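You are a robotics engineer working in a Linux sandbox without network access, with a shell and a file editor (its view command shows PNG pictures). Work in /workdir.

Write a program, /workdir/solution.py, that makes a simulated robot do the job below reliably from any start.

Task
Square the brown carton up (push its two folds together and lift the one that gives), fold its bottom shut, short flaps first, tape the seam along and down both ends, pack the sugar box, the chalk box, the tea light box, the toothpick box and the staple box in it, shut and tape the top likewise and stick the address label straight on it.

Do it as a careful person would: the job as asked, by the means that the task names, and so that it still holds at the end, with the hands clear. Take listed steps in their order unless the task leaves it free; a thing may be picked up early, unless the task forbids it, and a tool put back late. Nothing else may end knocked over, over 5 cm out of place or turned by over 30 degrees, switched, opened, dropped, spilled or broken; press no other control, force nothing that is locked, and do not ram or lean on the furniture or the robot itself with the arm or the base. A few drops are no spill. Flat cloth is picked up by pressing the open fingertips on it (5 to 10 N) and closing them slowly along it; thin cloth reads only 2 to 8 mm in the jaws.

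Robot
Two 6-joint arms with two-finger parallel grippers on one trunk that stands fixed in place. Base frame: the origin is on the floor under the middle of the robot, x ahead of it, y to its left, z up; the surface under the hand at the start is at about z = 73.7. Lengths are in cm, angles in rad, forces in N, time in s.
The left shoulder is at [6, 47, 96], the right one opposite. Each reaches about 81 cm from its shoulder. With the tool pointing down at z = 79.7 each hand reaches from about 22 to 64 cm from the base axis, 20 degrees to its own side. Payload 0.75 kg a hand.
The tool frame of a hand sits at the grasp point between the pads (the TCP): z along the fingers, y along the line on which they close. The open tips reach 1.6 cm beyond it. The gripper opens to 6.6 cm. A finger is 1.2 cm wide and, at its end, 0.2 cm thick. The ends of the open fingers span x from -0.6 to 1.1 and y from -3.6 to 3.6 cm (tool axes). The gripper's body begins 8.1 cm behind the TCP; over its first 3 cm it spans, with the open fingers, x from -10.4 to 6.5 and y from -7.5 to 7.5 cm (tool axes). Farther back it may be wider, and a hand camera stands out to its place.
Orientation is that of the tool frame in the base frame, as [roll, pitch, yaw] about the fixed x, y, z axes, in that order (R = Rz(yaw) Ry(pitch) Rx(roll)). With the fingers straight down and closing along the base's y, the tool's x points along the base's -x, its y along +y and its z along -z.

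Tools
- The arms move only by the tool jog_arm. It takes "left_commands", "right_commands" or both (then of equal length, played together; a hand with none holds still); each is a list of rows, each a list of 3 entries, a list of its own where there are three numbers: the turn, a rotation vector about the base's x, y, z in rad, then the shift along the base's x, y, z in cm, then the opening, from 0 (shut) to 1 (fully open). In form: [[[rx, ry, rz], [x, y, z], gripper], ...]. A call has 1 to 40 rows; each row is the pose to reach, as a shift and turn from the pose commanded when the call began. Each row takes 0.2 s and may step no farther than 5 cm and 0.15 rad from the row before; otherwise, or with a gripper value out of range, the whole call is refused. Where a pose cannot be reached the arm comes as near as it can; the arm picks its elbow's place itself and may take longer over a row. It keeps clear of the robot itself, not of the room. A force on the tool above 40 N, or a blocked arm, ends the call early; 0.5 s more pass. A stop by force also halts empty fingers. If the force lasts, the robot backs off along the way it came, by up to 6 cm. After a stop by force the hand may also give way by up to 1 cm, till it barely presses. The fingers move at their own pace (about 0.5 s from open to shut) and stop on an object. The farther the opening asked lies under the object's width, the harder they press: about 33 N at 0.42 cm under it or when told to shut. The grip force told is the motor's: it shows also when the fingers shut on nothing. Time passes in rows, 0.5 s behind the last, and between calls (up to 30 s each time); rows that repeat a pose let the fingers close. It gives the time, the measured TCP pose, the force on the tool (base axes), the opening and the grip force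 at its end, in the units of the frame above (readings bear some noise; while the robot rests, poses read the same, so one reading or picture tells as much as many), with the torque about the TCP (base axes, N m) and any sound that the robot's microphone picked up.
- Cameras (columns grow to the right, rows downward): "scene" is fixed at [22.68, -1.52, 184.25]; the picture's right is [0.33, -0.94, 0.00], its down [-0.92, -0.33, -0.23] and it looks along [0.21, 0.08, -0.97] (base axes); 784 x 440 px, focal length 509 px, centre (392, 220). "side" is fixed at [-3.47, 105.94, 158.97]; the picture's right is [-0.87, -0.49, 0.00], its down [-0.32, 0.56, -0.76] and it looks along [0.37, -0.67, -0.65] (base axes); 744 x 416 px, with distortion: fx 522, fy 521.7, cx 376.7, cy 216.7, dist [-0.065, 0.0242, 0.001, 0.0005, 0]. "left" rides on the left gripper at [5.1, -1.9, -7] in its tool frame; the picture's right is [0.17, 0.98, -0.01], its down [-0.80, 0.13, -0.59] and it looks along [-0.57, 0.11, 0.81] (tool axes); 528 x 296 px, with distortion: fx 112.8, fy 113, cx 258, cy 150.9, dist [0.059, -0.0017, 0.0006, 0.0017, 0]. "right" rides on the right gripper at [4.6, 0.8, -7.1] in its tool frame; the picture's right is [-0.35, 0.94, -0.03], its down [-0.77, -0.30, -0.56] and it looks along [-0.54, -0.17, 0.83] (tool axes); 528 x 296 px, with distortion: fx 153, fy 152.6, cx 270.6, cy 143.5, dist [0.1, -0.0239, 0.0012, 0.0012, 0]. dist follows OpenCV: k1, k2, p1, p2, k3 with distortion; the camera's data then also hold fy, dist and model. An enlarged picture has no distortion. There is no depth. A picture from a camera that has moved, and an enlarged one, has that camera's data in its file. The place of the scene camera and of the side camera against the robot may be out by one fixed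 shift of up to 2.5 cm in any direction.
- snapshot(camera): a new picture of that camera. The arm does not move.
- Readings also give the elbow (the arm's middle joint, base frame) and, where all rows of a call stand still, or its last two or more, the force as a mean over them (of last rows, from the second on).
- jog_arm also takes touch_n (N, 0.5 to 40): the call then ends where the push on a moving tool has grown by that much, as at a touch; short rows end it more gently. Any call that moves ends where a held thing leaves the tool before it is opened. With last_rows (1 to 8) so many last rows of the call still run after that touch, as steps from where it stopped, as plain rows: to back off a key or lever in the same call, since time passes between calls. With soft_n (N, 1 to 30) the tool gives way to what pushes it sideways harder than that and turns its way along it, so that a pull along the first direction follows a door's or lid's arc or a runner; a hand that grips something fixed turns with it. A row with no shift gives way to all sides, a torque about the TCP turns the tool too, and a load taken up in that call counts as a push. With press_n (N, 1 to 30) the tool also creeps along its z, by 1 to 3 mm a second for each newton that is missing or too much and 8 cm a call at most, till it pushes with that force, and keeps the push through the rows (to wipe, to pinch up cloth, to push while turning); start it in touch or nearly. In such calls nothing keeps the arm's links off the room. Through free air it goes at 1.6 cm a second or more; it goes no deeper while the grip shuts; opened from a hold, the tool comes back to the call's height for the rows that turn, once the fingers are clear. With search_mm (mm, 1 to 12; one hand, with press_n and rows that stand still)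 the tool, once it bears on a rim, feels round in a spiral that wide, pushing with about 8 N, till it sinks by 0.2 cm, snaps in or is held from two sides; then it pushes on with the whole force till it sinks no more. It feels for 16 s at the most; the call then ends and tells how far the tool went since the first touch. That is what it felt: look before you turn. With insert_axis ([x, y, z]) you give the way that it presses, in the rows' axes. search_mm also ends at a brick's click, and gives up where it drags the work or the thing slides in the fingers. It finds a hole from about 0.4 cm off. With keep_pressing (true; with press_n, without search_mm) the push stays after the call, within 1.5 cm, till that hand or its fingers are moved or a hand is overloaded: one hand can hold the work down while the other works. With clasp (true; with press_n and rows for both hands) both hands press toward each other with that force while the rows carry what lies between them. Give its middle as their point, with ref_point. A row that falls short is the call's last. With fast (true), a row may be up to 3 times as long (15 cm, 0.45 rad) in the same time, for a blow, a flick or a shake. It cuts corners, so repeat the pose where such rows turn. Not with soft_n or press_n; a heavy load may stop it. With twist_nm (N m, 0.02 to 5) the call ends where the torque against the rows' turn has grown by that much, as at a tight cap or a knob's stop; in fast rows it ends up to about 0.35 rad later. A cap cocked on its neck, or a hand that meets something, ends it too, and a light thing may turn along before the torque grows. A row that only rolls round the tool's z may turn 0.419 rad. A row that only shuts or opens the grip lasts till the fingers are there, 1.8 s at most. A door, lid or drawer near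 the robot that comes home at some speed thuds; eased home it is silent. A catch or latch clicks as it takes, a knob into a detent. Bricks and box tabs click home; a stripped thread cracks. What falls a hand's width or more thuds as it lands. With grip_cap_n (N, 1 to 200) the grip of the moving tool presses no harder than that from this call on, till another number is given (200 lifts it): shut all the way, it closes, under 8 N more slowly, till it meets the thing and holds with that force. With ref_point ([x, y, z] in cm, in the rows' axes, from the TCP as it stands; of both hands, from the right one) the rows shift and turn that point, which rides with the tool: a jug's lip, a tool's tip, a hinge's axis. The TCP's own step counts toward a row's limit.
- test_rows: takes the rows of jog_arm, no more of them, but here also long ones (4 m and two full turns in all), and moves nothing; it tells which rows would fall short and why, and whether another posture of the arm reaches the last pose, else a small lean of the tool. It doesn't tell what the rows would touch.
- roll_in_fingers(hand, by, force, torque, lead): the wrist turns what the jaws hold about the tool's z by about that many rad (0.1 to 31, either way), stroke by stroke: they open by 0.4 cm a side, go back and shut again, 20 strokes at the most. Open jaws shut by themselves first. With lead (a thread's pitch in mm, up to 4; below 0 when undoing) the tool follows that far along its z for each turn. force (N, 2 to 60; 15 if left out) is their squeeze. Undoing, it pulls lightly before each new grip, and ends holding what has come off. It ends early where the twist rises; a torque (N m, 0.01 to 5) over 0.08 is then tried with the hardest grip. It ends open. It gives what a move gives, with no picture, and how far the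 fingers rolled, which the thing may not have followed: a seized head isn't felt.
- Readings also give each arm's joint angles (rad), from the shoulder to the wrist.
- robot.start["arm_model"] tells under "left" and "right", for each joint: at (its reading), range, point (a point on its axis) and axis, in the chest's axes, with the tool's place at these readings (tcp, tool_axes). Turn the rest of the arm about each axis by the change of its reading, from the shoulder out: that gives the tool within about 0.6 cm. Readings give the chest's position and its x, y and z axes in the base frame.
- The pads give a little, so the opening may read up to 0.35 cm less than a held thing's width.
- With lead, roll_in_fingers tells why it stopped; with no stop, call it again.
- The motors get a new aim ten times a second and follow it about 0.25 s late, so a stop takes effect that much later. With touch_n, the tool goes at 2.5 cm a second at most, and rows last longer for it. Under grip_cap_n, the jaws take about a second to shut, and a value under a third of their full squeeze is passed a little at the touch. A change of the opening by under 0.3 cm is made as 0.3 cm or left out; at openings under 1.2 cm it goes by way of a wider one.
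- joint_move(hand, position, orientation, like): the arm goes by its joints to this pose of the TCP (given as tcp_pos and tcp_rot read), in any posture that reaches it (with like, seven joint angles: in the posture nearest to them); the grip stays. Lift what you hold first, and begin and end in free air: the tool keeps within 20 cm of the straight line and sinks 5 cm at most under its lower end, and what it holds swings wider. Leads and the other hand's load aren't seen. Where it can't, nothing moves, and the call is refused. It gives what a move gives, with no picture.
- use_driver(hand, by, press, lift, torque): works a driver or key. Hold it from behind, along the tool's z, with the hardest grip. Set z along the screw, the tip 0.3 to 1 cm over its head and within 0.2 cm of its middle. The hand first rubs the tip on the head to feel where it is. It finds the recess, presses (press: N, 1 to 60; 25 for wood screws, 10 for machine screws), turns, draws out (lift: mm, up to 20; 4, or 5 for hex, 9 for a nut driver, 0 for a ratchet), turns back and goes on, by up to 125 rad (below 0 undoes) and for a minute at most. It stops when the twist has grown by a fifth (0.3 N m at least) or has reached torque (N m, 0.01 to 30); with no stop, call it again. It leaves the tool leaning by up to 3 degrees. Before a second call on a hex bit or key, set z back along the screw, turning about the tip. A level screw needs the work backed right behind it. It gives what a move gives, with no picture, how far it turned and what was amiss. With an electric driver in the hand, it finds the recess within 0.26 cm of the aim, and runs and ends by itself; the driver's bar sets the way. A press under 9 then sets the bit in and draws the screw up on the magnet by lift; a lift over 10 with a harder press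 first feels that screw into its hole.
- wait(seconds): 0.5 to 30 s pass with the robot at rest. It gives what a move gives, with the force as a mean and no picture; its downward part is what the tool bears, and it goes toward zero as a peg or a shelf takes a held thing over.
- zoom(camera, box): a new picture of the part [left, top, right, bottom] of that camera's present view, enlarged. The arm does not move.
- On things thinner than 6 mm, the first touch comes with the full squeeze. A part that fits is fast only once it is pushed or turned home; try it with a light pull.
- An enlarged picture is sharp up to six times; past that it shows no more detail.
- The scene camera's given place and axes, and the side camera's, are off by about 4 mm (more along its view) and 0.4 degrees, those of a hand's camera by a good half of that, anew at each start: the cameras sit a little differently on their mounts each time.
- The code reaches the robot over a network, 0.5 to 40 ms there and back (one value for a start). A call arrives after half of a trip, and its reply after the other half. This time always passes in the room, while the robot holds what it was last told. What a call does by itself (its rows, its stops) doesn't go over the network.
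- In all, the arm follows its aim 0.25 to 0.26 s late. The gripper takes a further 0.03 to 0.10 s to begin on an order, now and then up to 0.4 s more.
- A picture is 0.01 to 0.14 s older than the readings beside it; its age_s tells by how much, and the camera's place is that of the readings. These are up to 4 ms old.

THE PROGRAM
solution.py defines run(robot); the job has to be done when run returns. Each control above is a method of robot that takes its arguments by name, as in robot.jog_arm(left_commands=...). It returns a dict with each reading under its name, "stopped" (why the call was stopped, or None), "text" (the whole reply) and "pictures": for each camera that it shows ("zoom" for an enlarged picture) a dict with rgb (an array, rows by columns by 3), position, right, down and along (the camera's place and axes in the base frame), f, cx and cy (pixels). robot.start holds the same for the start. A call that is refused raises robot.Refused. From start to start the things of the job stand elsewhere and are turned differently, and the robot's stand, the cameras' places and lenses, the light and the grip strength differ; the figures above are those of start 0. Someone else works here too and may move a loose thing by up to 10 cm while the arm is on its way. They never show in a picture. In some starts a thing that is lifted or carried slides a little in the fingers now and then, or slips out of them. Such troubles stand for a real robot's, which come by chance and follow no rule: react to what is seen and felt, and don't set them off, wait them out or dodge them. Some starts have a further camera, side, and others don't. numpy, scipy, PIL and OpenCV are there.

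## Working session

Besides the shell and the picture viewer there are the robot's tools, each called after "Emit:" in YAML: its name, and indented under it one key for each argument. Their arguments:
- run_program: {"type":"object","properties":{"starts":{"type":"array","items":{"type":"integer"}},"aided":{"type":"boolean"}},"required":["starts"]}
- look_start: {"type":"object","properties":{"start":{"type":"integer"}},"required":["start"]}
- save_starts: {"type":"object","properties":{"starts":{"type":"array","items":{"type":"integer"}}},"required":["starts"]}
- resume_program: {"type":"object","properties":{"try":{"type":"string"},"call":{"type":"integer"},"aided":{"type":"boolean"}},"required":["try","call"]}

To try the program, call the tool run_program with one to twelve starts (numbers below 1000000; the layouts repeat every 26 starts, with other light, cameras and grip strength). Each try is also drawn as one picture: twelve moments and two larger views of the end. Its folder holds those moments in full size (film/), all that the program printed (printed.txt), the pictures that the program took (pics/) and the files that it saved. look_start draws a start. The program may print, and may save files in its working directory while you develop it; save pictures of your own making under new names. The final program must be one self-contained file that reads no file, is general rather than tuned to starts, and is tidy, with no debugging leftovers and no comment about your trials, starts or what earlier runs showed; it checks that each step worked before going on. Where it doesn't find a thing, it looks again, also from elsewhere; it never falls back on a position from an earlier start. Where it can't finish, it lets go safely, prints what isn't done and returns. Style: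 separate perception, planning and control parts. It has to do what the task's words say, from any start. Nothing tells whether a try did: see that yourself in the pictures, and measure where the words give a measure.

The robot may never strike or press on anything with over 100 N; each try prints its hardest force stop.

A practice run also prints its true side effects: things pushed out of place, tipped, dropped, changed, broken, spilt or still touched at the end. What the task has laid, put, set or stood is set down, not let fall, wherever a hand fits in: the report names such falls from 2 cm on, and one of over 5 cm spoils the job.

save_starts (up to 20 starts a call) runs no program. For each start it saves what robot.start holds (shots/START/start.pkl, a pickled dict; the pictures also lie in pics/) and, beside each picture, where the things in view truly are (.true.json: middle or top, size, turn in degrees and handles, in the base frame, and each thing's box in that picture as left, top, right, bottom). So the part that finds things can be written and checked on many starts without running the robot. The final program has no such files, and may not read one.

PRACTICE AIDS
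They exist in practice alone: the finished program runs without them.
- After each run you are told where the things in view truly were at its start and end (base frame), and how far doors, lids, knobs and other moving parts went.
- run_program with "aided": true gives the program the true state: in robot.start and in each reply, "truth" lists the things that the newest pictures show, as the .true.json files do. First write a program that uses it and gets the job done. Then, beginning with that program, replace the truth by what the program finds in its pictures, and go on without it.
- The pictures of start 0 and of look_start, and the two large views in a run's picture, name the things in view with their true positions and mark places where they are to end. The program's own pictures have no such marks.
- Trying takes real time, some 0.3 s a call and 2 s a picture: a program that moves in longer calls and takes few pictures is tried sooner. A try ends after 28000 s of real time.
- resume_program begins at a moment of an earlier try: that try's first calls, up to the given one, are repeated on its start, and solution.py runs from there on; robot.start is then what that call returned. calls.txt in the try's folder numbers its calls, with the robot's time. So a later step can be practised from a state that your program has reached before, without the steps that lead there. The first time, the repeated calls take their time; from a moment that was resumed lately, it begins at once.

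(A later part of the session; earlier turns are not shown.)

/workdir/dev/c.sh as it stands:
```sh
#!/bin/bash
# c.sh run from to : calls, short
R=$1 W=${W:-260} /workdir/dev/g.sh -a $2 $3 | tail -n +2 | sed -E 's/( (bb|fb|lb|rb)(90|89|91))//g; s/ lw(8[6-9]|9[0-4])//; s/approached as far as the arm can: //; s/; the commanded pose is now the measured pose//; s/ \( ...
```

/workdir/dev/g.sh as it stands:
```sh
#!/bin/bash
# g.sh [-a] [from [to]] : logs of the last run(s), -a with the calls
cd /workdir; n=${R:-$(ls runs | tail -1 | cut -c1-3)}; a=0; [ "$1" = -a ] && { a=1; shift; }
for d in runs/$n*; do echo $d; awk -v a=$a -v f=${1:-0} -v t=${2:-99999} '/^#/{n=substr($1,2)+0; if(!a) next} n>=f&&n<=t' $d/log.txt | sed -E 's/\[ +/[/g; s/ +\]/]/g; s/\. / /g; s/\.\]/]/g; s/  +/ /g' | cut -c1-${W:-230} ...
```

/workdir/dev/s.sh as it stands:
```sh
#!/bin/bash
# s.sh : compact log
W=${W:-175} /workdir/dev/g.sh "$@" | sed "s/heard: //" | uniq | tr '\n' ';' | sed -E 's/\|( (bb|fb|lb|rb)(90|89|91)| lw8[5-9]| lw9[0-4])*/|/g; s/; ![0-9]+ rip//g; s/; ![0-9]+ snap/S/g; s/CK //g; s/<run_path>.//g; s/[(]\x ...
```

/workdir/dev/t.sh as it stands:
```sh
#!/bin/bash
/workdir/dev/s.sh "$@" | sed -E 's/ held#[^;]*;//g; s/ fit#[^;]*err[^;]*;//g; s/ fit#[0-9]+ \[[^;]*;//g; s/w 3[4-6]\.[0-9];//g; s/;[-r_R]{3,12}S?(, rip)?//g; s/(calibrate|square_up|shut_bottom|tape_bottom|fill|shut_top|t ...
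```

```bash
cd /workdir && R=148 dev/t.sh | head -80; wc -l src/*.py
```

```text
runs/148_start1029;64;124;187;276; !329 stopped in row 3 (left hand): the held thing left the tool; the commanded pose is now the ; !330 stopped (left hand): the held thing left the tool; the commanded pose is now the measured stopped (left hand): the held thing left the tool; the commanded pose is now th;again;504; !506 left hand  (row 37: the arm can't take that pose from this posture; short by 0.5 cm and 0.017 rad) [-0.72, -0.35, 1; !507 left hand  (row 1: the arm can't take that pose from this posture; short by 1.6 cm and 0.087 rad) [-0.72, -0.35, 1.6;557;658;710;732;label [-3.5 -0.6 5.1] 2.0 [83.5, 83.6]
runs/148_start1030;66;116;178;266;MOVED#386 sugar box [67.3 17.7 75.1] [60 18.5 75.1]; !432 stopped in row 3 (left hand): the held thing left the tool; the commanded pose is now the ;again;491;541; !556 right hand  (row 11: the arm can't take that pose from this posture; short by 1.2 cm and 0.07 rad) [1.44, -0.21, 1.;LOW agreed 24/28 #591;642;695;712;label [-3.5 -0.4 5.3] 3.0 [83.7, 83.8]
runs/148_start1031;65;105;167;253;MOVED#445 staple box [55 42.6 74.7] [52.8 41.4 74.7];MOVED#446 staple box [52.8 41.4 74.7] [47.4 38.2 74.7];again: the staple box is not where it was seen.;479;540;638;692;710;label [-3 -0.9 5.3] 2.0 [83.8, 83.9]
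runs/148_start1032;68;145;207; !292 right hand  (row 4: the arm can't take that pose from this posture; short by 0.8 cm and 0.052 rad) [1.42, -0.17, 1.7;302; !448 stopped in row 3 (left hand): the held thing left the tool; the commanded pose is now the ; !449 stopped (left hand): the held thing left the tool; the commanded pose is now the measured stopped (left hand): the held thing left the tool; the commanded pose is now th;again;MOVED#496 chalk box [65.6 15.1 74.4] [59 18.9 74.4];579; !581 left hand  (row 33: the arm can't take that pose from this posture; short by 1.8 cm and 0.087 rad) [-0.68, -0.09, 1; !584 left hand  (row 7: the arm can't take that pose from this posture; short by 1.2 cm and 0.07 rad) [-0.74, -0.15, 1.92; !587 left hand  (row 7: the arm can't take that pose from this posture; short by 1.3 cm and 0.07 rad) [-0.76, -0.19, 1.89;again: an arm could not get to its place.;643;749;806;849;label [-3.1 -0.4 5] 0.0 [83.8, 83.9]
runs/148_start1033;65;127;189; !205 right hand  (row 11: the arm can't take that pose from this posture; short by 0.9 cm and 0.052 rad) [1.45, -0.2, 1.;280;LOW relook tea light box #394;again: the tea light box cannot be gripped where it lies now.;LOW relook tea light box #419;again: the tea light box cannot be gripped where it lies now.;LOW relook tea light box #459;again: the tea light box is not where it was seen.;FAIL [steps fill pack persist <lambda> fetch_box ('_tb2', 2778)] Halt: the tea light box cannot be
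runs/148_start1034;65;123;185;271;again: a flap was missed.;again: a flap was missed.;FAIL [steps fill persist splay_near_flap grip_flaps check] Halt: a flap was missed
runs/148_start1035;63;MOVED#93 chalk box [58.6 3.4 75.5] [52.5 8.5 75.5];168;231;LOW agreed 23/28 #288;331;MOVED#478 chalk box [67.8 34.8 75.5] [70.6 30.5 75.5];MOVED#479 chalk box [70.6 30.5 75.5] [71.9 28.4 75.5];548;598; !679 right hand  (row 4: the arm would meet the robot's body; short by 0.3 cm and 0.0 rad) [-0.75, 0.94, 1.01, -1.07, 0.7S;707;759;776;label [-3 -0.7 5] 0.0 [84.9, 84.9]
runs/148_start1036;69;119;192;280;543;593;LOW agreed 25/28 #644;694;748;772;label [-2.8 0.1 4.9] 0.0 [84.1, 84.2]
runs/148_start1037;70;MOVED#83 staple box [33.8 22.1 75] [35.6 23.3 75];MOVED#85 staple box [35.6 23.3 75] [38.3 25.3 75];154;216;308;528;578;679;733;756;label [-3.7 -0.3 5.2] 1.0 [84.2, 84.3]
runs/148_start1038;66;125;187;276;482;530;again: there is no place where the tape gun reaches the carton's second end.S;746;799;817;label [-3.6 0.1 5.1] 1.0 [83.5, 83.6]
runs/148_start1039;66;143;205;LOW agreed 26/28 #252;293;MOVED#440 chalk box [41.4 45.3 76.1] [43.5 39.1 76.1];again: the fingers came down on something at the chalk box.;502;552;649;701;735;label [-2.6 -0.9 5.1] 0.0 [85.4, 85.5]
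runs/148_start1040;65;112;185;LOW agreed 27/28 #235;274;MOVED#359 tea light box [56.4 30.6 74.9] [60 26.1 74.9];MOVED#360 tea light box [60 26.1 74.9] [62.2 23.3 74.9];again: the tea light box cannot be gripped where it lies now.;506;554;653;705;735;label [-3 0.2 5] 0.0 [83.7, 83.8];
   192 src/00_head.py
    32 src/05_arm.py
    63 src/15_things.py
   412 src/20_sight.py
   403 src/30_plan.py
    62 src/31_plan_pack.py
   202 src/32_plan_tape.py
    40 src/33_plan_label.py
   209 src/40_arms.py
   264 src/50_job.py
   297 src/51_job_carton.py
   232 src/52_job_tape.py
    51 src/54_job_pack.py
    53 src/56_job_label.py
    96 src/58_job_run.py
  2608 total
```

```bash
cd /workdir && cat src/50_job.py
```

```text
def check(condition, failure):
    if not condition:
        raise Halt(failure)


class Job:
    """The steps of the job."""

    def __init__(self, robot):
        self.arms, self.work = Arms(robot), Workplace()
        self.sight, self.overview = Sight(robot, self.arms), None
        self.flat = self.tube = self.carton = self.bench = self.gun_home = self.gun_hold = self.gun_seat = self.taken_at = None
        self.foot, self.far_flap, self.handled = LONG_HINGE + FLAP, 0, set()

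    # Moving about, and recovering from a failed step

    def travel(self, load=(), tries=3, **paths):
        """Brings the hands through free air to the beginnings of their paths."""
        arms, blocks = self.arms, self.work.solids()
        for hand in set(HANDS) - set(paths):
            blocks = blocks + moved(arms.base[hand], arm_solids(hand, arms.joints(hand), arms.opening(hand)))
        for hand in paths:
            if arms.adrift[hand]:
                arms.restart(hand)
        routes = {hand: route(hand, arms.solve(hand, arms.aim[hand], arms.joints(hand)), [arms.own_pose(hand, T) for T in path],
                              arms.gap[hand], moved(inv(arms.base[hand]), blocks), load) for hand, path in paths.items()}
        try:
            arms.follow(**routes)
        except FellShort:
            check(tries > 1, "an arm could not get to its place")
            self.travel(load, tries - 1, **paths)

    def park(self, *hands):
        away = {hand: [parked(hand)] for hand in hands or HANDS if apart(self.arms.aim[hand], parked(hand)) > 4}
        if away:
            self.travel(**away)

    def let_go(self):
        """Eases off, sets down what the hands carry and takes them out of the way."""
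        arms = self.arms
        with suppress(Halt):
            arms.move(**both(arms.pose), push=both(lambda _: 0 * Z))
        for hand in HANDS:
            with suppress(Halt):
                self.withdraw(hand)
        with suppress(Halt):
            self.park()

    def withdraw(self, hand):
        arms, work = self.arms, self.work
        gun = hand == "right" and self.gun_hold is not None and self.holds_gun()
        box = hand == "left" and arms.gap[hand] + 3 < arms.opening(hand)
        if not gun and not box:
            arms.burden[hand], arms.contact[hand] = (0.0, TIP), TIP
            if arms.opening(hand) > 0.08:  # shut on nothing, the fingers stay so: in opening, one could slip under something
                arms.go(hand, gap=min(arms.opening(hand) + 2, FULL_OPENING), hold=2)
        if apart(arms.aim[hand], parked(hand)) > 4:
            with suppress(Halt):
                arms.go(hand, way_out(hand, arms.aim[hand], 5.0, work.solids()), speed=6)
            arms.draw_in(hand)
        if gun:
            self.park("left")
            self.put_gun(bench_room(work))
        elif box:
            self.travel(left=[raised(self.taken_at, 4.5), self.taken_at], load=[block(5, 2.6, 3)])
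            self.set_box_down(self.taken_at)

    def persist(self, step, look=None, tries=3):
        """Does a step. Where it fails, lets go, looks how things stand and begins it anew."""
        for _ in range(tries - 1):
            try:
                return step()
            except Halt as failure:
                print(f"Trying again: {failure}.")
                self.let_go()
                if look:
                    look()
        return step()

    # Finding the things

    def look_over_table(self):
        self.park()
        self.overview = self.sight.look([block((22, 86), (-72, 66), (74, 78))], 0, 0.1)
        return self.overview

    def views(self):
        yield self.overview
        yield self.look_over_table()
        for hand, y in product(HANDS, (45, 15)):
            self.travel(**{hand: [pose([38, SIDE[hand] * y, 104], DOWN)]})
            view = self.sight.from_hand(hand)
            self.park()
            yield view

    def seek(self, name, find):
        """Finds a thing in the latest overview, else in a new one, else from the hands."""
        return first((T for T in map(find, self.views()) if T is not None), f"the {name} is nowhere to be seen")

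    def spot_box(self, name, view):
        work = self.work
        covered = view.plan(view.paint(work.solids("table", "platform", "sign", *BOXES)), work.table + BOXES[name][0][2])
        return find_box(view, name, work.table, work.top > covered, name in self.handled)

    def seek_boxes(self, names):
        self.work.boxes = {name: self.seek(name, partial(self.spot_box, name)) for name in names}

    def locate_gun(self):
        self.look_over_table()
        self.work.gun = self.seek("tape gun", lambda view: find_gun(view, self.work.table))
        return self.work.gun

    def survey(self):
        """Finds all things while the carton lies flat."""
        work = self.work
        self.look_over_table()
        self.flat = self.seek("carton", lambda view: find_flat_carton(view, *((74, 3) if work.table is None else (work.table,))))
        work.table, work.carton = self.flat[2, 3], [apply(self.flat, FLAT_CARTON)]
        work.gun = self.seek("tape gun", lambda view: find_gun(view, work.table))
        work.label = self.seek("label", lambda view: find_label(view, work.table))
        work.feeder = moved(work.label, [FEEDER, LABEL_END])
        work.top = find_table(self.overview, work.table, work.solids("table", "platform", "sign", *BOXES))
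        self.seek_boxes(BOXES)
        others = self.overview.paint([apply(T, box_corners(name) * 1.2) for name, T in work.boxes.items()] + work.feeder)
        work.sign = find_sign(self.overview, work.table, work.top > self.overview.plan(others, work.table))

    def flat_unmoved(self):
        now = fit_flat_carton(self.sight.look(self.work.carton), self.flat, 0.001)
        if now is not None and apart(now, self.flat) < 0.4:
            return True
        self.survey()
        return False

    def measure_arm(self, hand):
        looks, before = [], self.flat
        for T in viewpoints(hand, before[:3, 3], self.work.solids()):
            self.travel(**{hand: [T]})
            self.arms.call("wait", seconds=0.5)
            looks.append((self.arms.joints(hand), self.sight.from_hand(hand).hide([apply(self.work.gun, GUN_ROLL)], 2)))
        self.park()
        return fit_arm(hand, looks, before) if self.flat_unmoved() else None

    def find_carton(self, guess, shape, spread=()):
        """Looks at the opened carton, which should be near the guess and have this shape. None if it isn't so."""
        for margin in (7, 18):
            view = self.sight.look(moved(guess, shape(*[0] * len(spread))), margin)
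            found = fit_carton(view, guess, shape, spread)
            if found and apart(found[0], guess) < margin - 2:
                self.work.carton = moved(found[0], shape(*found[1]))
                return found
        return None

    def see_tube(self, guess, bottom_open=True):
        """Finds the carton that lies on a long wall, and checks that it is square."""
        def tube(shear):
            return moved(raised(lying(pose()), HALF_WIDTH * (cos(shear) - 1)), carton_panels(lower=bottom_open, shear=shear))

        self.work.carton = moved(guess, tube(0))
        self.park()
        found = self.find_carton(guess, tube, [10])
        check(found and abs(found[1][0]) < 20, "the carton does not lie square")
        self.tube = found[0]

    def expect_carton(self, carton, flaps):
        self.carton, self.work.carton = carton, moved(carton, carton_panels(flaps, self.foot > LID + 1))

    def see_carton(self, flaps):
        """Finds the upright carton, whose upper flaps should stand at about these angles, and returns their angles."""
        found = self.find_carton(self.carton, lambda shear, *more: carton_panels(np.add(flaps, more), self.foot > LID + 1, shear),
                                 [4] + [25] * 4)
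        check(found, "the carton does not stand as it should")
        self.carton = found[0]
        return np.add(flaps, found[1][1:])

    # Handling the boxes

    def reach_for_box(self, name, limits):
        """Brings the open left fingers down round a box. Returns the tool's pose, and that in the box's frame."""
        arms, work = self.arms, self.work
        arms.gap["left"], hovering = FULL_OPENING, None
        for _ in range(4):
            grasp, hold = first(box_grasps(work, name, **limits), f"the {name} cannot be gripped where it lies now")
            if hovering is not None and travel_time(grasp, hovering, 1.5, 17) < 1:
                break
            self.travel(left=[backed(grasp, 6), grasp])
            arms.settle("left")
            hovering, view = grasp, self.sight.from_hand("left")
            sightings = (self.spot_box(name, view), fit_box(view, name, work.boxes[name]))
            work.boxes[name] = first((box for box in sightings if box is not None), f"the {name} is not where it was seen")
        for path in ([backed(grasp, 4), backed(grasp, 0.9)], grasp):
            check(arms.descend("left", path, 6), f"the fingers came down on something at the {name}")
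        return grasp, hold

    def take_box(self, name, **limits):
        """Grips a box with the left hand and lifts it. Returns the tool's pose in the box's frame."""
        arms, boxes = self.arms, self.work.boxes
        grasp, hold = self.reach_for_box(name, limits)
        seen = fit_box(self.sight.from_hand("left"), name, boxes[name])
        if seen is None or apart(seen, boxes[name]) > 1.5:
            arms.go("left", backed(grasp, 6), speed=8)
            grasp, hold = self.reach_for_box(name, limits)
        arms.go("left", gap=0, hold=4, grip_cap_n=14)
        self.taken_at = grasp
        self.handled.add(name)
        self.check_box(name)
        arms.go("left", raised(grasp, 4.5), speed=8)
        self.check_box(name)
        return hold

    def check_box(self, name):
        check(min(abs(self.arms.opening("left") + 0.1 - across) for across in BOXES[name][0][1:]) < 0.45,
              f"the {name} is not between the fingers")

    def set_box_down(self, tool):
        self.arms.go("left", raised(tool, 0.1), speed=6)
        self.arms.go("left", gap=FULL_OPENING, hold=2)
        self.arms.go("left", backed(tool, 6), grip_cap_n=200)

    def draw_box(self, name):
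        """Draws a box that cannot be gripped where it lies into better reach."""
        arms, near = self.arms, self.work.boxes[name][0, 3] < 32
        rake = None if near else raking(self.work, name)
        path, arms.gap["left"] = (rake, 3.0) if rake else (dragging(self.work, name, near), 0.0)
        self.travel(left=path)
        arms.settle("left")
        if not rake:
            arms.go("left", path[1], speed=5)
            arms.go("left", push=-6 * Z)
            arms.bear("left", 7, 1.2)
            arms.go("left", arms.aim["left"] @ inv(path[1]) @ path[2], speed=3)
        arms.go("left", path[1:] if rake else path[3:], push=0 * Z, speed=6)
        self.look_over_table()
        self.seek_boxes(self.work.boxes)

    def set_box_aside(self, name, room):
        """Takes a box and sets it down on a free spot or, if it is out of reach, draws it nearer."""
        work = self.work
        holds = {pitch: hold for pitch in BOX_PITCHES for _, hold in islice(box_grasps(work, name, (pitch,)), 1)}
        if not holds:
            self.draw_box(name)
            return
        crowded = f"there is no free place for the {name}"
        pitch = first((pitch for pitch, hold in holds.items() if free_spot(work, name, hold, room) is not None), crowded)
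        hold = self.take_box(name, pitches=sorted(BOX_PITCHES, key=lambda other: abs(other - pitch - 1))[:3])
        spot = free_spot(work, name, hold, room)
        check(spot is not None, crowded)
        self.travel(left=[raised(spot @ hold, 4.5), spot @ hold], load=[apply(inv(hold), box_corners(name))])
        self.check_box(name)
        self.set_box_down(spot @ hold)
        work.boxes[name] = spot

    def lay_flat(self, name, hold):
        """Sets down the held box, which stood on a long side, and tips it over."""
        arms, path = self.arms, tipping(self.work, name, hold)
        self.travel(left=[raised(path[0], 4.5), *path], load=[block(5, 2.6, 3)])
        arms.go("left", raised(path[0], 0.1), speed=6)
        arms.go("left", gap=FULL_OPENING, hold=2)
        arms.go("left", path[1], speed=6)
        arms.go("left", gap=0, hold=4)
        arms.go("left", path[2:4], speed=4, turn=20)
        arms.go("left", gap=BOXES[name][0][2] + 1.5, hold=2)
        arms.go("left", path[4:], speed=4, grip_cap_n=200)
```

```bash
cd /workdir && cat src/54_job_pack.py src/31_plan_pack.py; sed -n '/def grip_flaps/,/def [a-z_]*(self/p' src/51_job_carton.py
```

```text
    # Packing

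    def pack_box(self, name, hold):
        """Sets the held box in its place in the carton."""
        arms, work = self.arms, self.work
        path, side = [self.carton @ T for T in way_in(packed(name) @ hold)], np.sign(PACKING[name][1])
        del work.boxes[name]
        arms.burden["left"] = (BOX_WEIGHT, TIP)
        arms.go("left", lifted(arms.aim["left"]), speed=10)
        self.travel(left=path, load=[apply(inv(hold), box_corners(name))])
        self.check_box(name)
        arms.go("left", path[1], speed=8)
        arms.settle("left")
        arms.go("left", path[2:], speed=5)
        arms.bear("left", 6, 0.7 + max(0, arms.overshoot("left")[2]))
        self.check_box(name)
        arms.burden["left"] = (0.0, TIP)
        arms.go("left", gap=min(FULL_OPENING, BOXES[name][0][1] + 1.4), hold=2)
        if side:
            shove = [self.carton @ T for T in shoving(side)]
            arms.go("left", shove[0], speed=6)
            arms.go("left", shove[1], gap=0, hold=3, grip_cap_n=200)
            arms.go("left", shove[2:4], speed=4)
            for gap in (2.2, 4.4, FULL_OPENING):
                arms.go("left", gap=gap)
            arms.go("left", shove[4:], speed=3)
        arms.go("left", path[1::-1] if side else path[2::-1], speed=8, grip_cap_n=200)
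        self.look_over_table()
        box = self.carton @ pose(side * SHOVE * Y) @ packed(name)
        check(any(box_showing(view, name, box) > 0.12 for view in self.views()), f"the {name} does not show in the carton")

    def fetch_box(self, name, waiting):
        """Finds the carton and the waiting boxes, makes one lie flat where it can be taken from straight above, and packs it."""
        work, limits = self.work, {"pitches": (0,), "along": PACKING[name][3]}
        for _ in range(5):
            self.look_over_table()
            self.see_carton((0, 0, -SPLAY, 0))
            self.seek_boxes(waiting)
            if next(box_grasps(work, name, **limits), None) is None:
                self.set_box_aside(name, work.carton)
                continue
            hold = self.take_box(name, **limits)
            if self.arms.opening("left") > BOXES[name][0][1] - 0.5:
                return self.pack_box(name, hold)
            self.lay_flat(name, hold)
        raise Halt(f"the {name} cannot be taken from above")

    def pack(self):
        for index, name in enumerate(PACKING):
            self.persist(lambda: self.fetch_box(name, list(PACKING)[index:]), tries=5)


# Where each box is set in the carton (x, y, height of its underside), and how far off its middle it is held.
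# The first two are then pushed to the ends and the others are stacked between them, clear of the short flaps' sweep.
PACKING = {"toothpick box": (-0.7, 2.0, -4.3, 0), "tea light box": (-0.7, -2.0, -4.3, 0), "sugar box": (-0.7, 0, -4.4, 0),
           "chalk box": (-0.4, 0, -0.8, 0), "staple box": (1.6, 0, 1.4, 1.5)}
BOX_WEIGHT, SHOVE, SPLAY = 1.5, 5.7, 58


def splaying(lean, angle, up=0.0):
    """The shut right hand on the inside of the near long flap. While it is over the carton, it leans back to reach farther."""
    return at(apply(pose([-HALF_WIDTH, -1.5, LONG_HINGE + up], rot(Y, angle)), 5.6 * Z),
              rot(Y, np.interp(angle, [-40, 0], [0, -lean])) @ tool_axes(-Z, -Y))


def splaying_lean(carton):
    return first((lean for lean in range(0, 25, 4) if handy("right", carton @ splaying(lean, 32, 7))),
                 "the near flap is out of reach")


def steadying(up=0.0):
    """The left hand holding the far long flap from above."""
    return pose([HALF_WIDTH, 2, LONG_HINGE + up], rot(Y, 4)) @ at([BOARD / 2, 0, 5.0], tool_axes([0, -cos(70), -sin(70)], -Y))


def packed(name):
    """A box's pose in the carton as it is let go."""
    x, y, underside, _ = PACKING[name]
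    return place(x, y, underside + BOXES[name][0][2] / 2, 180)


def way_in(tool):
    """The left hand's path from over the open flaps down to a pose in the carton."""
    x, R = tool[0, 3], tool[:3, :3]
    return [pose([x - 0.7, 1.5, 18.5], rot(X, -14) @ R), pose([x - 0.7, 0, 7.5], R), raised(tool, 2), tool]


def shoving(side):
    """The left hand's path down beside a box in the carton's middle and, with the fingers opened there, toward that end."""
    return [at([-0.7, side * y, z], tool_axes(-Z, -X))
            for y, z in ((1.8, 0.8), (-1.9, 0.8), (-1.9, -2.9), (0, -2.9), (1.5, -2.9), (0, -2))]


def lifted(tool):
    """The left hand straight over a pose, as high as the carton's flaps if it can."""
    return next((raised(tool, up) for up in (18, 14, 10, 5) if reachable("left", [tool, raised(tool, up)])), tool)


def tipping(work, name, hold):
    """The left hand's path with a box that stands on a long side: down on a free spot, to a grip at its top, over and away."""
    (length, width, height), box, others = BOXES[name][0], work.boxes[name], work.solids(name, "table")
    shifts = sorted(product(range(-15, 16, 5), repeat=2), key=np.linalg.norm)
    for shift, yaw, side in product(shifts, range(0, 360, 30), (1, -1)):
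        spot, edge, grip = place(*box[:2, 3] + shift, work.table, yaw), pose(side * height / 2 * Y), at((width - 1.6) * Z, DOWN)
        over = [spot @ edge @ pose(0.3 * Z, rot(X, -side * angle)) @ inv(edge) @ grip for angle in (26, 52)]
        away = pose(4.5 * side * spot[:3, 1] + 1.5 * Z) @ over[-1]
        path, bed = [raised(spot, height / 2) @ hold, spot @ grip, *over, away,
                     raised(away, 6)], [apply(spot, block(length / 2 + 2, 9, (0, 3)))]
        if work.bears(bed) and distance(lattice(bed), others) > 1 and reachable("left", path, margin=0.2) \
                and clearance(path, 5.0, others) > 1:
            return path
    raise Halt(f"there is no room to lay the {name} flat")
    def grip_flaps(self, paths):
        """Goes along the paths, shuts the fingers and checks that each hand has a flap."""
        self.arms.move(**paths, speed=7)
        self.arms.move(gap=dict.fromkeys(paths, 0), hold=4, grip_cap_n=200)
        check(all(0.08 < self.arms.opening(hand) < 0.9 for hand in paths), "a flap was missed")

    def upend(self):
```

```bash
cd /workdir && dev/c.sh 148_start1034 271 318 | cut -c1-220; grep -v '^ *$' runs/148_start1034/log.txt | tail -30 | cut -c1-250
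```

```text
#272 l [32.9 -2.1 95.9] e [0 .1 .1] F [-1 5 0] o .0 r [52.5 -21.5 95.9] e [-.3 .5 .1] F [-5 -2 0] o .0 | C[41.5 -13.1 86.5] -45 90
#274 l [33.3 -2.4 85] e [.1 .1 .2] F [0 -2 2] o .0 r [52.6 -21.6 84.9] e [.1 .1 0] F [1 0 2] o .0 | C[41.5 -13.1 86.5] -45 90
#275 l [33.3 -2.3 84.6] e [0 .2 -.2] F [1 -1 3] o .0 | C[41.5 -13.1 86.5] -45 90
#276 l [33.2 -2.3 84.5] e [-.1 .2 -.3] F [-1 5 0] o .0 r [52.4 -21.7 84.3] e [-.1 0 -.6] F [4 1 0] o .0 | C[41.5 -13.1 86.5] -45 90
#277 l [33.3 -2.3 84.6] e [0 .1 -.2] F [-1 6 0] o .0 r [52.2 -21.7 84.2] e [-.3 0 -.6] F [-1 0 -1] o .0 | C[41.5 -13.1 86.5] -45 90
#278 l [35.3 -4.8 85.3] e [0 -.2 .5] F [-6 13 4] o .0 r [50.8 -20.5 85] e [.3 -.8 .2] F [12 -2 0] o .0 | C[41.7 -13.7 86.5] -45 90
#279 l [37.5 -2.5 93.2] e [0 -.1 .3] F [-2 4 0] o .0 r [52.8 -18.3 92.8] e [.2 -.8 0] F [3 -4 0] o .0 | C[46.4 -8.9 94.9] -46 179
#280 l [39.4 5.1 92.9] e [.2 -.1 0] F [3 -3 -1] o .0 r [47.6 -15.2 93.2] e [.2 -.7 .4] F [9 0 -1] o .0 | C[45 -3.9 94.9] -68 179
#281 l [42.3 10.6 93.3] e [.3 -.1 .5] F [-4 8 -1] o .0 r [42.1 -11.5 92.9] e [.1 -.8 .1] F [5 -1 -2] o .0 | C[43.9 .1 95] -91 179
#282 l [42.6 10.7 87.4] e [.6 0 .6] F [0 6 5] o .0 r [42.3 -11.4 87.1] e [.3 -.7 .4] F [0 -7 4] o .0 | C[44.1 .2 89.4] -90 180
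#283 l [42.2 13.6 87.1] e [.2 -.5 .4] F [5 -4 -2] o .0 r [42.1 -14.2 87] e [.1 -.1 .3] F [4 4 -2] o .0 | C[43.9 .2 89.4] -90 180
#284 l [42.1 14.6 96.4] e [.1 -.5 .6] F [0 0 -3] o .0 r [41.7 -15.2 96.1] e [-.3 -.1 .3] F [0 1 -3] o .0 | C[43.9 .2 89.4] -90 180
#285 l [10 76.5 106.2] e [0 .5 .2] F [1 4 -1] o .0 r [9.7 -76.3 106.1] e [-.3 -.3 .1] F [0 -4 1] o .0 | C[43.9 .2 89.4] -90 180
#287 l [29.2 10.2 91.4] e [-.3 0 0] F [0 -1 3] o 6.0 r [29.6 -11.3 91.7] e [.1 -.1 .3] F [0 1 3] o 6.0 | C[43.9 .2 89.4] -90 180
#288 l [34.3 10.4 84.9] e [0 .2 .2] F [-2 4 2] o 6.0 r [34.2 -11.2 84.8] e [0 -0 .1] F [-2 -5 2] o 6.0 | C[45.1 .2 89.4] -90 180
#289 l [34.4 10.3 85] e [.1 .1 .3] F [-2 5 2] o .2 r [34.3 -11.2 84.8] e [.1 0 .1] F [-2 -4 1] o .2 | C[45.1 .2 89.4] -90 180
#290 l [38 12 89.6] e [0 .1 .6] F [-1 0 8] o .2 r [38 -12.1 89.4] e [0 -.1 .4] F [1 0 9] o .2 | lt-13 rt-13 C[42.8 .6 79.1] -90 90
#291 l [38 12 89.1] e [0 .1 .1] F [0 0 2] o 3.6 | rt-13 C[42.8 .6 79.1] -90 90
#292 l [36 11 89.4] e [0 -.1 .2] F [3 -5 -1] o 3.5 | rt-13 C[42.8 .6 79.1] -90 90
#293 l [36.1 11.1 89.3] e [.1 0 .2] F [2 -4 -1] o .2 | lt-4 rt-13 C[42.8 .6 79.1] -90 90
#294 r [38 -12.1 89] e [0 -.1 0] F [1 0 2] o 3.5 | lt-4 C[42.8 .5 79.1] -90 90
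#295 r [35.9 -11.1 89.2] e [-.1 0 0] F [4 6 -1] o 3.5 | lt-4 C[42.8 .5 79.1] -90 90
#296 r [35.9 -11.2 89.2] e [-.1 -.1 0] F [5 5 0] o .2 | lt-4 rt-4 C[42.8 .5 79.1] -90 90
#297 l [30.4 8.5 89.5] e [-.2 -.2 .2] F [0 0 2] o .2 r [47 -6.5 89.2] e [-.1 -.3 -.2] F [-4 -2 2] o .2 | lt-5 rt-4 C[43.4 6.6 79.1] -41 90
#298 l [30.5 8.5 89.5] e [-.1 -.2 .1] F [0 0 3] o 3.0 r [47.1 -6.3 89.2] e [-.1 -.1 -.2] F [-3 -2 0] o 3.0 | C[43.4 6.6 79.1] -41 90
#299 l [30.5 8.6 93.2] e [-.1 -.1 0] F [0 -1 -3] o 3.0 r [47.1 -6.4 93.3] e [0 -.2 .1] F [0 1 -4] o 3.0 | C[43.4 6.6 79.1] -41 90
#300 l [9.9 76 106.2] e [-.1 0 .2] F [-1 -1 1] o 3.0 r [10 -76 106.1] e [0 0 .1] F [1 -6 1] o 3.0 | C[43.4 6.6 79.1] -41 90
 fit#301 [2.7 -.2] -1 [1 0 7 -26 3] err -2.4 .4 2 | 
#302 l [43.8 9.7 95.3] e [-.3 0 .1] F [-5 4 -2] o 5.0 | C[43.4 6.6 79.1] -41 90
#303 l [44.1 9.7 89.4] e [0 .1 .1] F [1 0 4] o 5.0 | ft2 C[43.2 6.4 79.1] -41 90
#304 l [43.9 9.6 89.2] e [-.2 -.1 0] F [2 -2 3] o .0 | C[43.1 6.4 79.1] -41 90
Trying again: a flap was missed.
#305 l [43.8 9.7 89.1] e [-.1 .1 -.1] F [2 -2 1] o .0 r [10 -75.9 106.1] e [0 .1 0] F [0 -2 0] o .0 | C[43.1 6.4 79.1] -41 90
#306 l [42.8 11.1 96.2] e [0 .1 .2] F [0 -1 -3] o .0 | C[43.1 6.4 79.1] -41 90
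#307 l [10.1 76.2 106.2] e [.1 .2 .2] F [0 4 1] o .0 | C[43.1 6.4 79.1] -41 90
 fit#308 [1.3 .1] 0 [1 0 -1 -13 -5] err -4.1 .5 1 | 
#309 l [44.9 10.7 95.1] e [-.1 0 -.2] F [-5 4 -1] o 5.0 | C[43.1 6.4 79.1] -41 90
#310 l [44.9 10.8 89.4] e [-.1 0 .1] F [0 -1 2] o 5.0 | C[43.1 6.4 79.1] -41 90
#311 l [44.9 10.7 89.3] e [0 0 .1] F [1 -1 2] o .0 | C[43.1 6.4 79.1] -41 90
Trying again: a flap was missed.
#312 l [44.9 10.7 89.3] e [0 0 0] F [-1 0 0] o .0 r [10 -75.9 106.1] e [0 0 0] F [0 -2 0] o .0 | C[43.1 6.4 79.1] -41 90
#313 l [44 12.2 96] e [.1 .1 0] F [0 1 -4] o .0 | C[43.1 6.4 79.1] -41 90
#314 l [9.9 76.1 106] e [-.1 .1 0] F [1 5 1] o .0 | C[43.1 6.4 79.1] -41 90
 fit#315 [.3 0] -1 [2 0 -2 -16 -5] err -4.4 .5 2 | 
#316 l [45.2 11 95.3] e [-.1 .2 0] F [-5 4 0] o 5.0 | C[43.1 6.4 79.1] -41 90
#317 l [45.2 10.9 89.6] e [0 0 .3] F [1 -1 3] o 5.0 | C[43.1 6.4 79.1] -41 90
#318 l [45.1 10.9 89.4] e [-.2 0 .1] F [-1 1 2] o .0 | C[43.1 6.4 79.1] -41 90
FAIL [('steps', 2781), ('fill', 2550), ('persist', 1695), ('splay_near_flap', 2164), ('grip_flaps', 1979), ('check', 1620)] <run_path>.Halt: a flap was missed
#292 l [36.  11.  89.4] e [-0.  -0.1  0.2] F [ 3 -5 -1] o 3.5 | lb90 lw90 rb90 rt-13 C[42.8  0.6 79.1] -90 90
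#293 l [36.1 11.1 89.3] e [ 0.1 -0.   0.2] F [ 2 -4 -1] o 0.2 | lb90 lt-4 lw90 rb90 rt-13 C[42.8  0.6 79.1] -90 90
#294 r [ 38.  -12.1  89. ] e [-0.  -0.1  0. ] F [1 0 2] o 3.5 | lb90 lt-4 lw90 rb90 C[42.8  0.5 79.1] -90 90
#295 r [ 35.9 -11.1  89.2] e [-0.1 -0.   0. ] F [ 4  6 -1] o 3.5 | lb90 lt-4 lw90 rb90 C[42.8  0.5 79.1] -90 90
#296 r [ 35.9 -11.2  89.2] e [-0.1 -0.1  0. ] F [5 5 0] o 0.2 | lb90 lt-4 lw90 rb90 rt-4 C[42.8  0.5 79.1] -90 90
#297 l [30.4  8.5 89.5] e [-0.2 -0.2  0.2] F [0 0 2] o 0.2 r [47.  -6.5 89.2] e [-0.1 -0.3 -0.2] F [-4 -2  2] o 0.2 | lb90 lt-5 lw90 rb90 rt-4 C[43.4  6.6 79.1] -41 90
#298 l [30.5  8.5 89.5] e [-0.1 -0.2  0.1] F [0 0 3] o 3.0 r [47.1 -6.3 89.2] e [-0.1 -0.1 -0.2] F [-3 -2  0] o 3.0 | lb90 lw90 rb90 C[43.4  6.6 79.1] -41 90
#299 l [30.5  8.6 93.2] e [-0.1 -0.1  0. ] F [ 0 -1 -3] o 3.0 r [47.1 -6.4 93.3] e [ 0.  -0.2  0.1] F [ 0  1 -4] o 3.0 | lb90 lw90 rb90 C[43.4  6.6 79.1] -41 90
#300 l [  9.9  76.  106.2] e [-0.1  0.   0.2] F [-1 -1  1] o 3.0 r [ 10.  -76.  106.1] e [0.  0.  0.1] F [ 1 -6  1] o 3.0 |  C[43.4  6.6 79.1] -41 90
  fit#301 [ 2.7 -0.2] -1 [  1   0   7 -26   3] err -2.4 0.4 2 | 
#302 l [43.8  9.7 95.3] e [-0.3  0.   0.1] F [-5  4 -2] o 5.0 | fb90 lb90 lw90 C[43.4  6.6 79.1] -41 90
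#303 l [44.1  9.7 89.4] e [-0.   0.1  0.1] F [1 0 4] o 5.0 | fb90 ft2 lb90 lw90 C[43.2  6.4 79.1] -41 90
#304 l [43.9  9.6 89.2] e [-0.2 -0.1 -0. ] F [ 2 -2  3] o 0.0 | fb90 lb90 lw90 C[43.1  6.4 79.1] -41 90
Trying again: a flap was missed.
#305 l [43.8  9.7 89.1] e [-0.1  0.1 -0.1] F [ 2 -2  1] o 0.0 r [ 10.  -75.9 106.1] e [-0.   0.1  0. ] F [ 0 -2  0] o 0.0 | fb90 lb90 lw90 C[43.1  6.4 79.1] -41 90
#306 l [42.8 11.1 96.2] e [-0.   0.1  0.2] F [ 0 -1 -3] o 0.0 | fb90 lb90 lw90 C[43.1  6.4 79.1] -41 90
#307 l [ 10.1  76.2 106.2] e [0.1 0.2 0.2] F [0 4 1] o 0.0 |  C[43.1  6.4 79.1] -41 90
  fit#308 [1.3 0.1] 0 [  1   0  -1 -13  -5] err -4.1 0.5 1 | 
#309 l [44.9 10.7 95.1] e [-0.1 -0.  -0.2] F [-5  4 -1] o 5.0 | fb90 lb90 lw90 C[43.1  6.4 79.1] -41 90
#310 l [44.9 10.8 89.4] e [-0.1  0.   0.1] F [ 0 -1  2] o 5.0 | fb90 lb90 lw90 C[43.1  6.4 79.1] -41 90
#311 l [44.9 10.7 89.3] e [-0.   0.   0.1] F [ 1 -1  2] o 0.0 | fb90 lb90 lw90 C[43.1  6.4 79.1] -41 90
Trying again: a flap was missed.
#312 l [44.9 10.7 89.3] e [0. 0. 0.] F [-1  0  0] o 0.0 r [ 10.  -75.9 106.1] e [0. 0. 0.] F [ 0 -2  0] o 0.0 | fb90 lb90 lw90 C[43.1  6.4 79.1] -41 90
#313 l [44.  12.2 96. ] e [0.1 0.1 0. ] F [ 0  1 -4] o 0.0 | fb90 lb90 lw90 C[43.1  6.4 79.1] -41 90
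#314 l [  9.9  76.1 106. ] e [-0.1  0.1 -0. ] F [1 5 1] o 0.0 |  C[43.1  6.4 79.1] -41 90
  fit#315 [ 0.3 -0. ] -1 [  2   0  -2 -16  -5] err -4.4 0.5 2 | 
#316 l [45.2 11.  95.3] e [-0.1  0.2 -0. ] F [-5  4  0] o 5.0 | fb90 lb90 lw90 C[43.1  6.4 79.1] -41 90
#317 l [45.2 10.9 89.6] e [-0.   0.   0.3] F [ 1 -1  3] o 5.0 | fb90 lb90 lw90 C[43.1  6.4 79.1] -41 90
#318 l [45.1 10.9 89.4] e [-0.2  0.   0.1] F [-1  1  2] o 0.0 | fb90 lb90 lw90 C[43.1  6.4 79.1] -41 90
FAIL [('steps', 2781), ('fill', 2550), ('persist', 1695), ('splay_near_flap', 2164), ('grip_flaps', 1979), ('check', 1620)] <run_path>.Halt: a flap was missed
```

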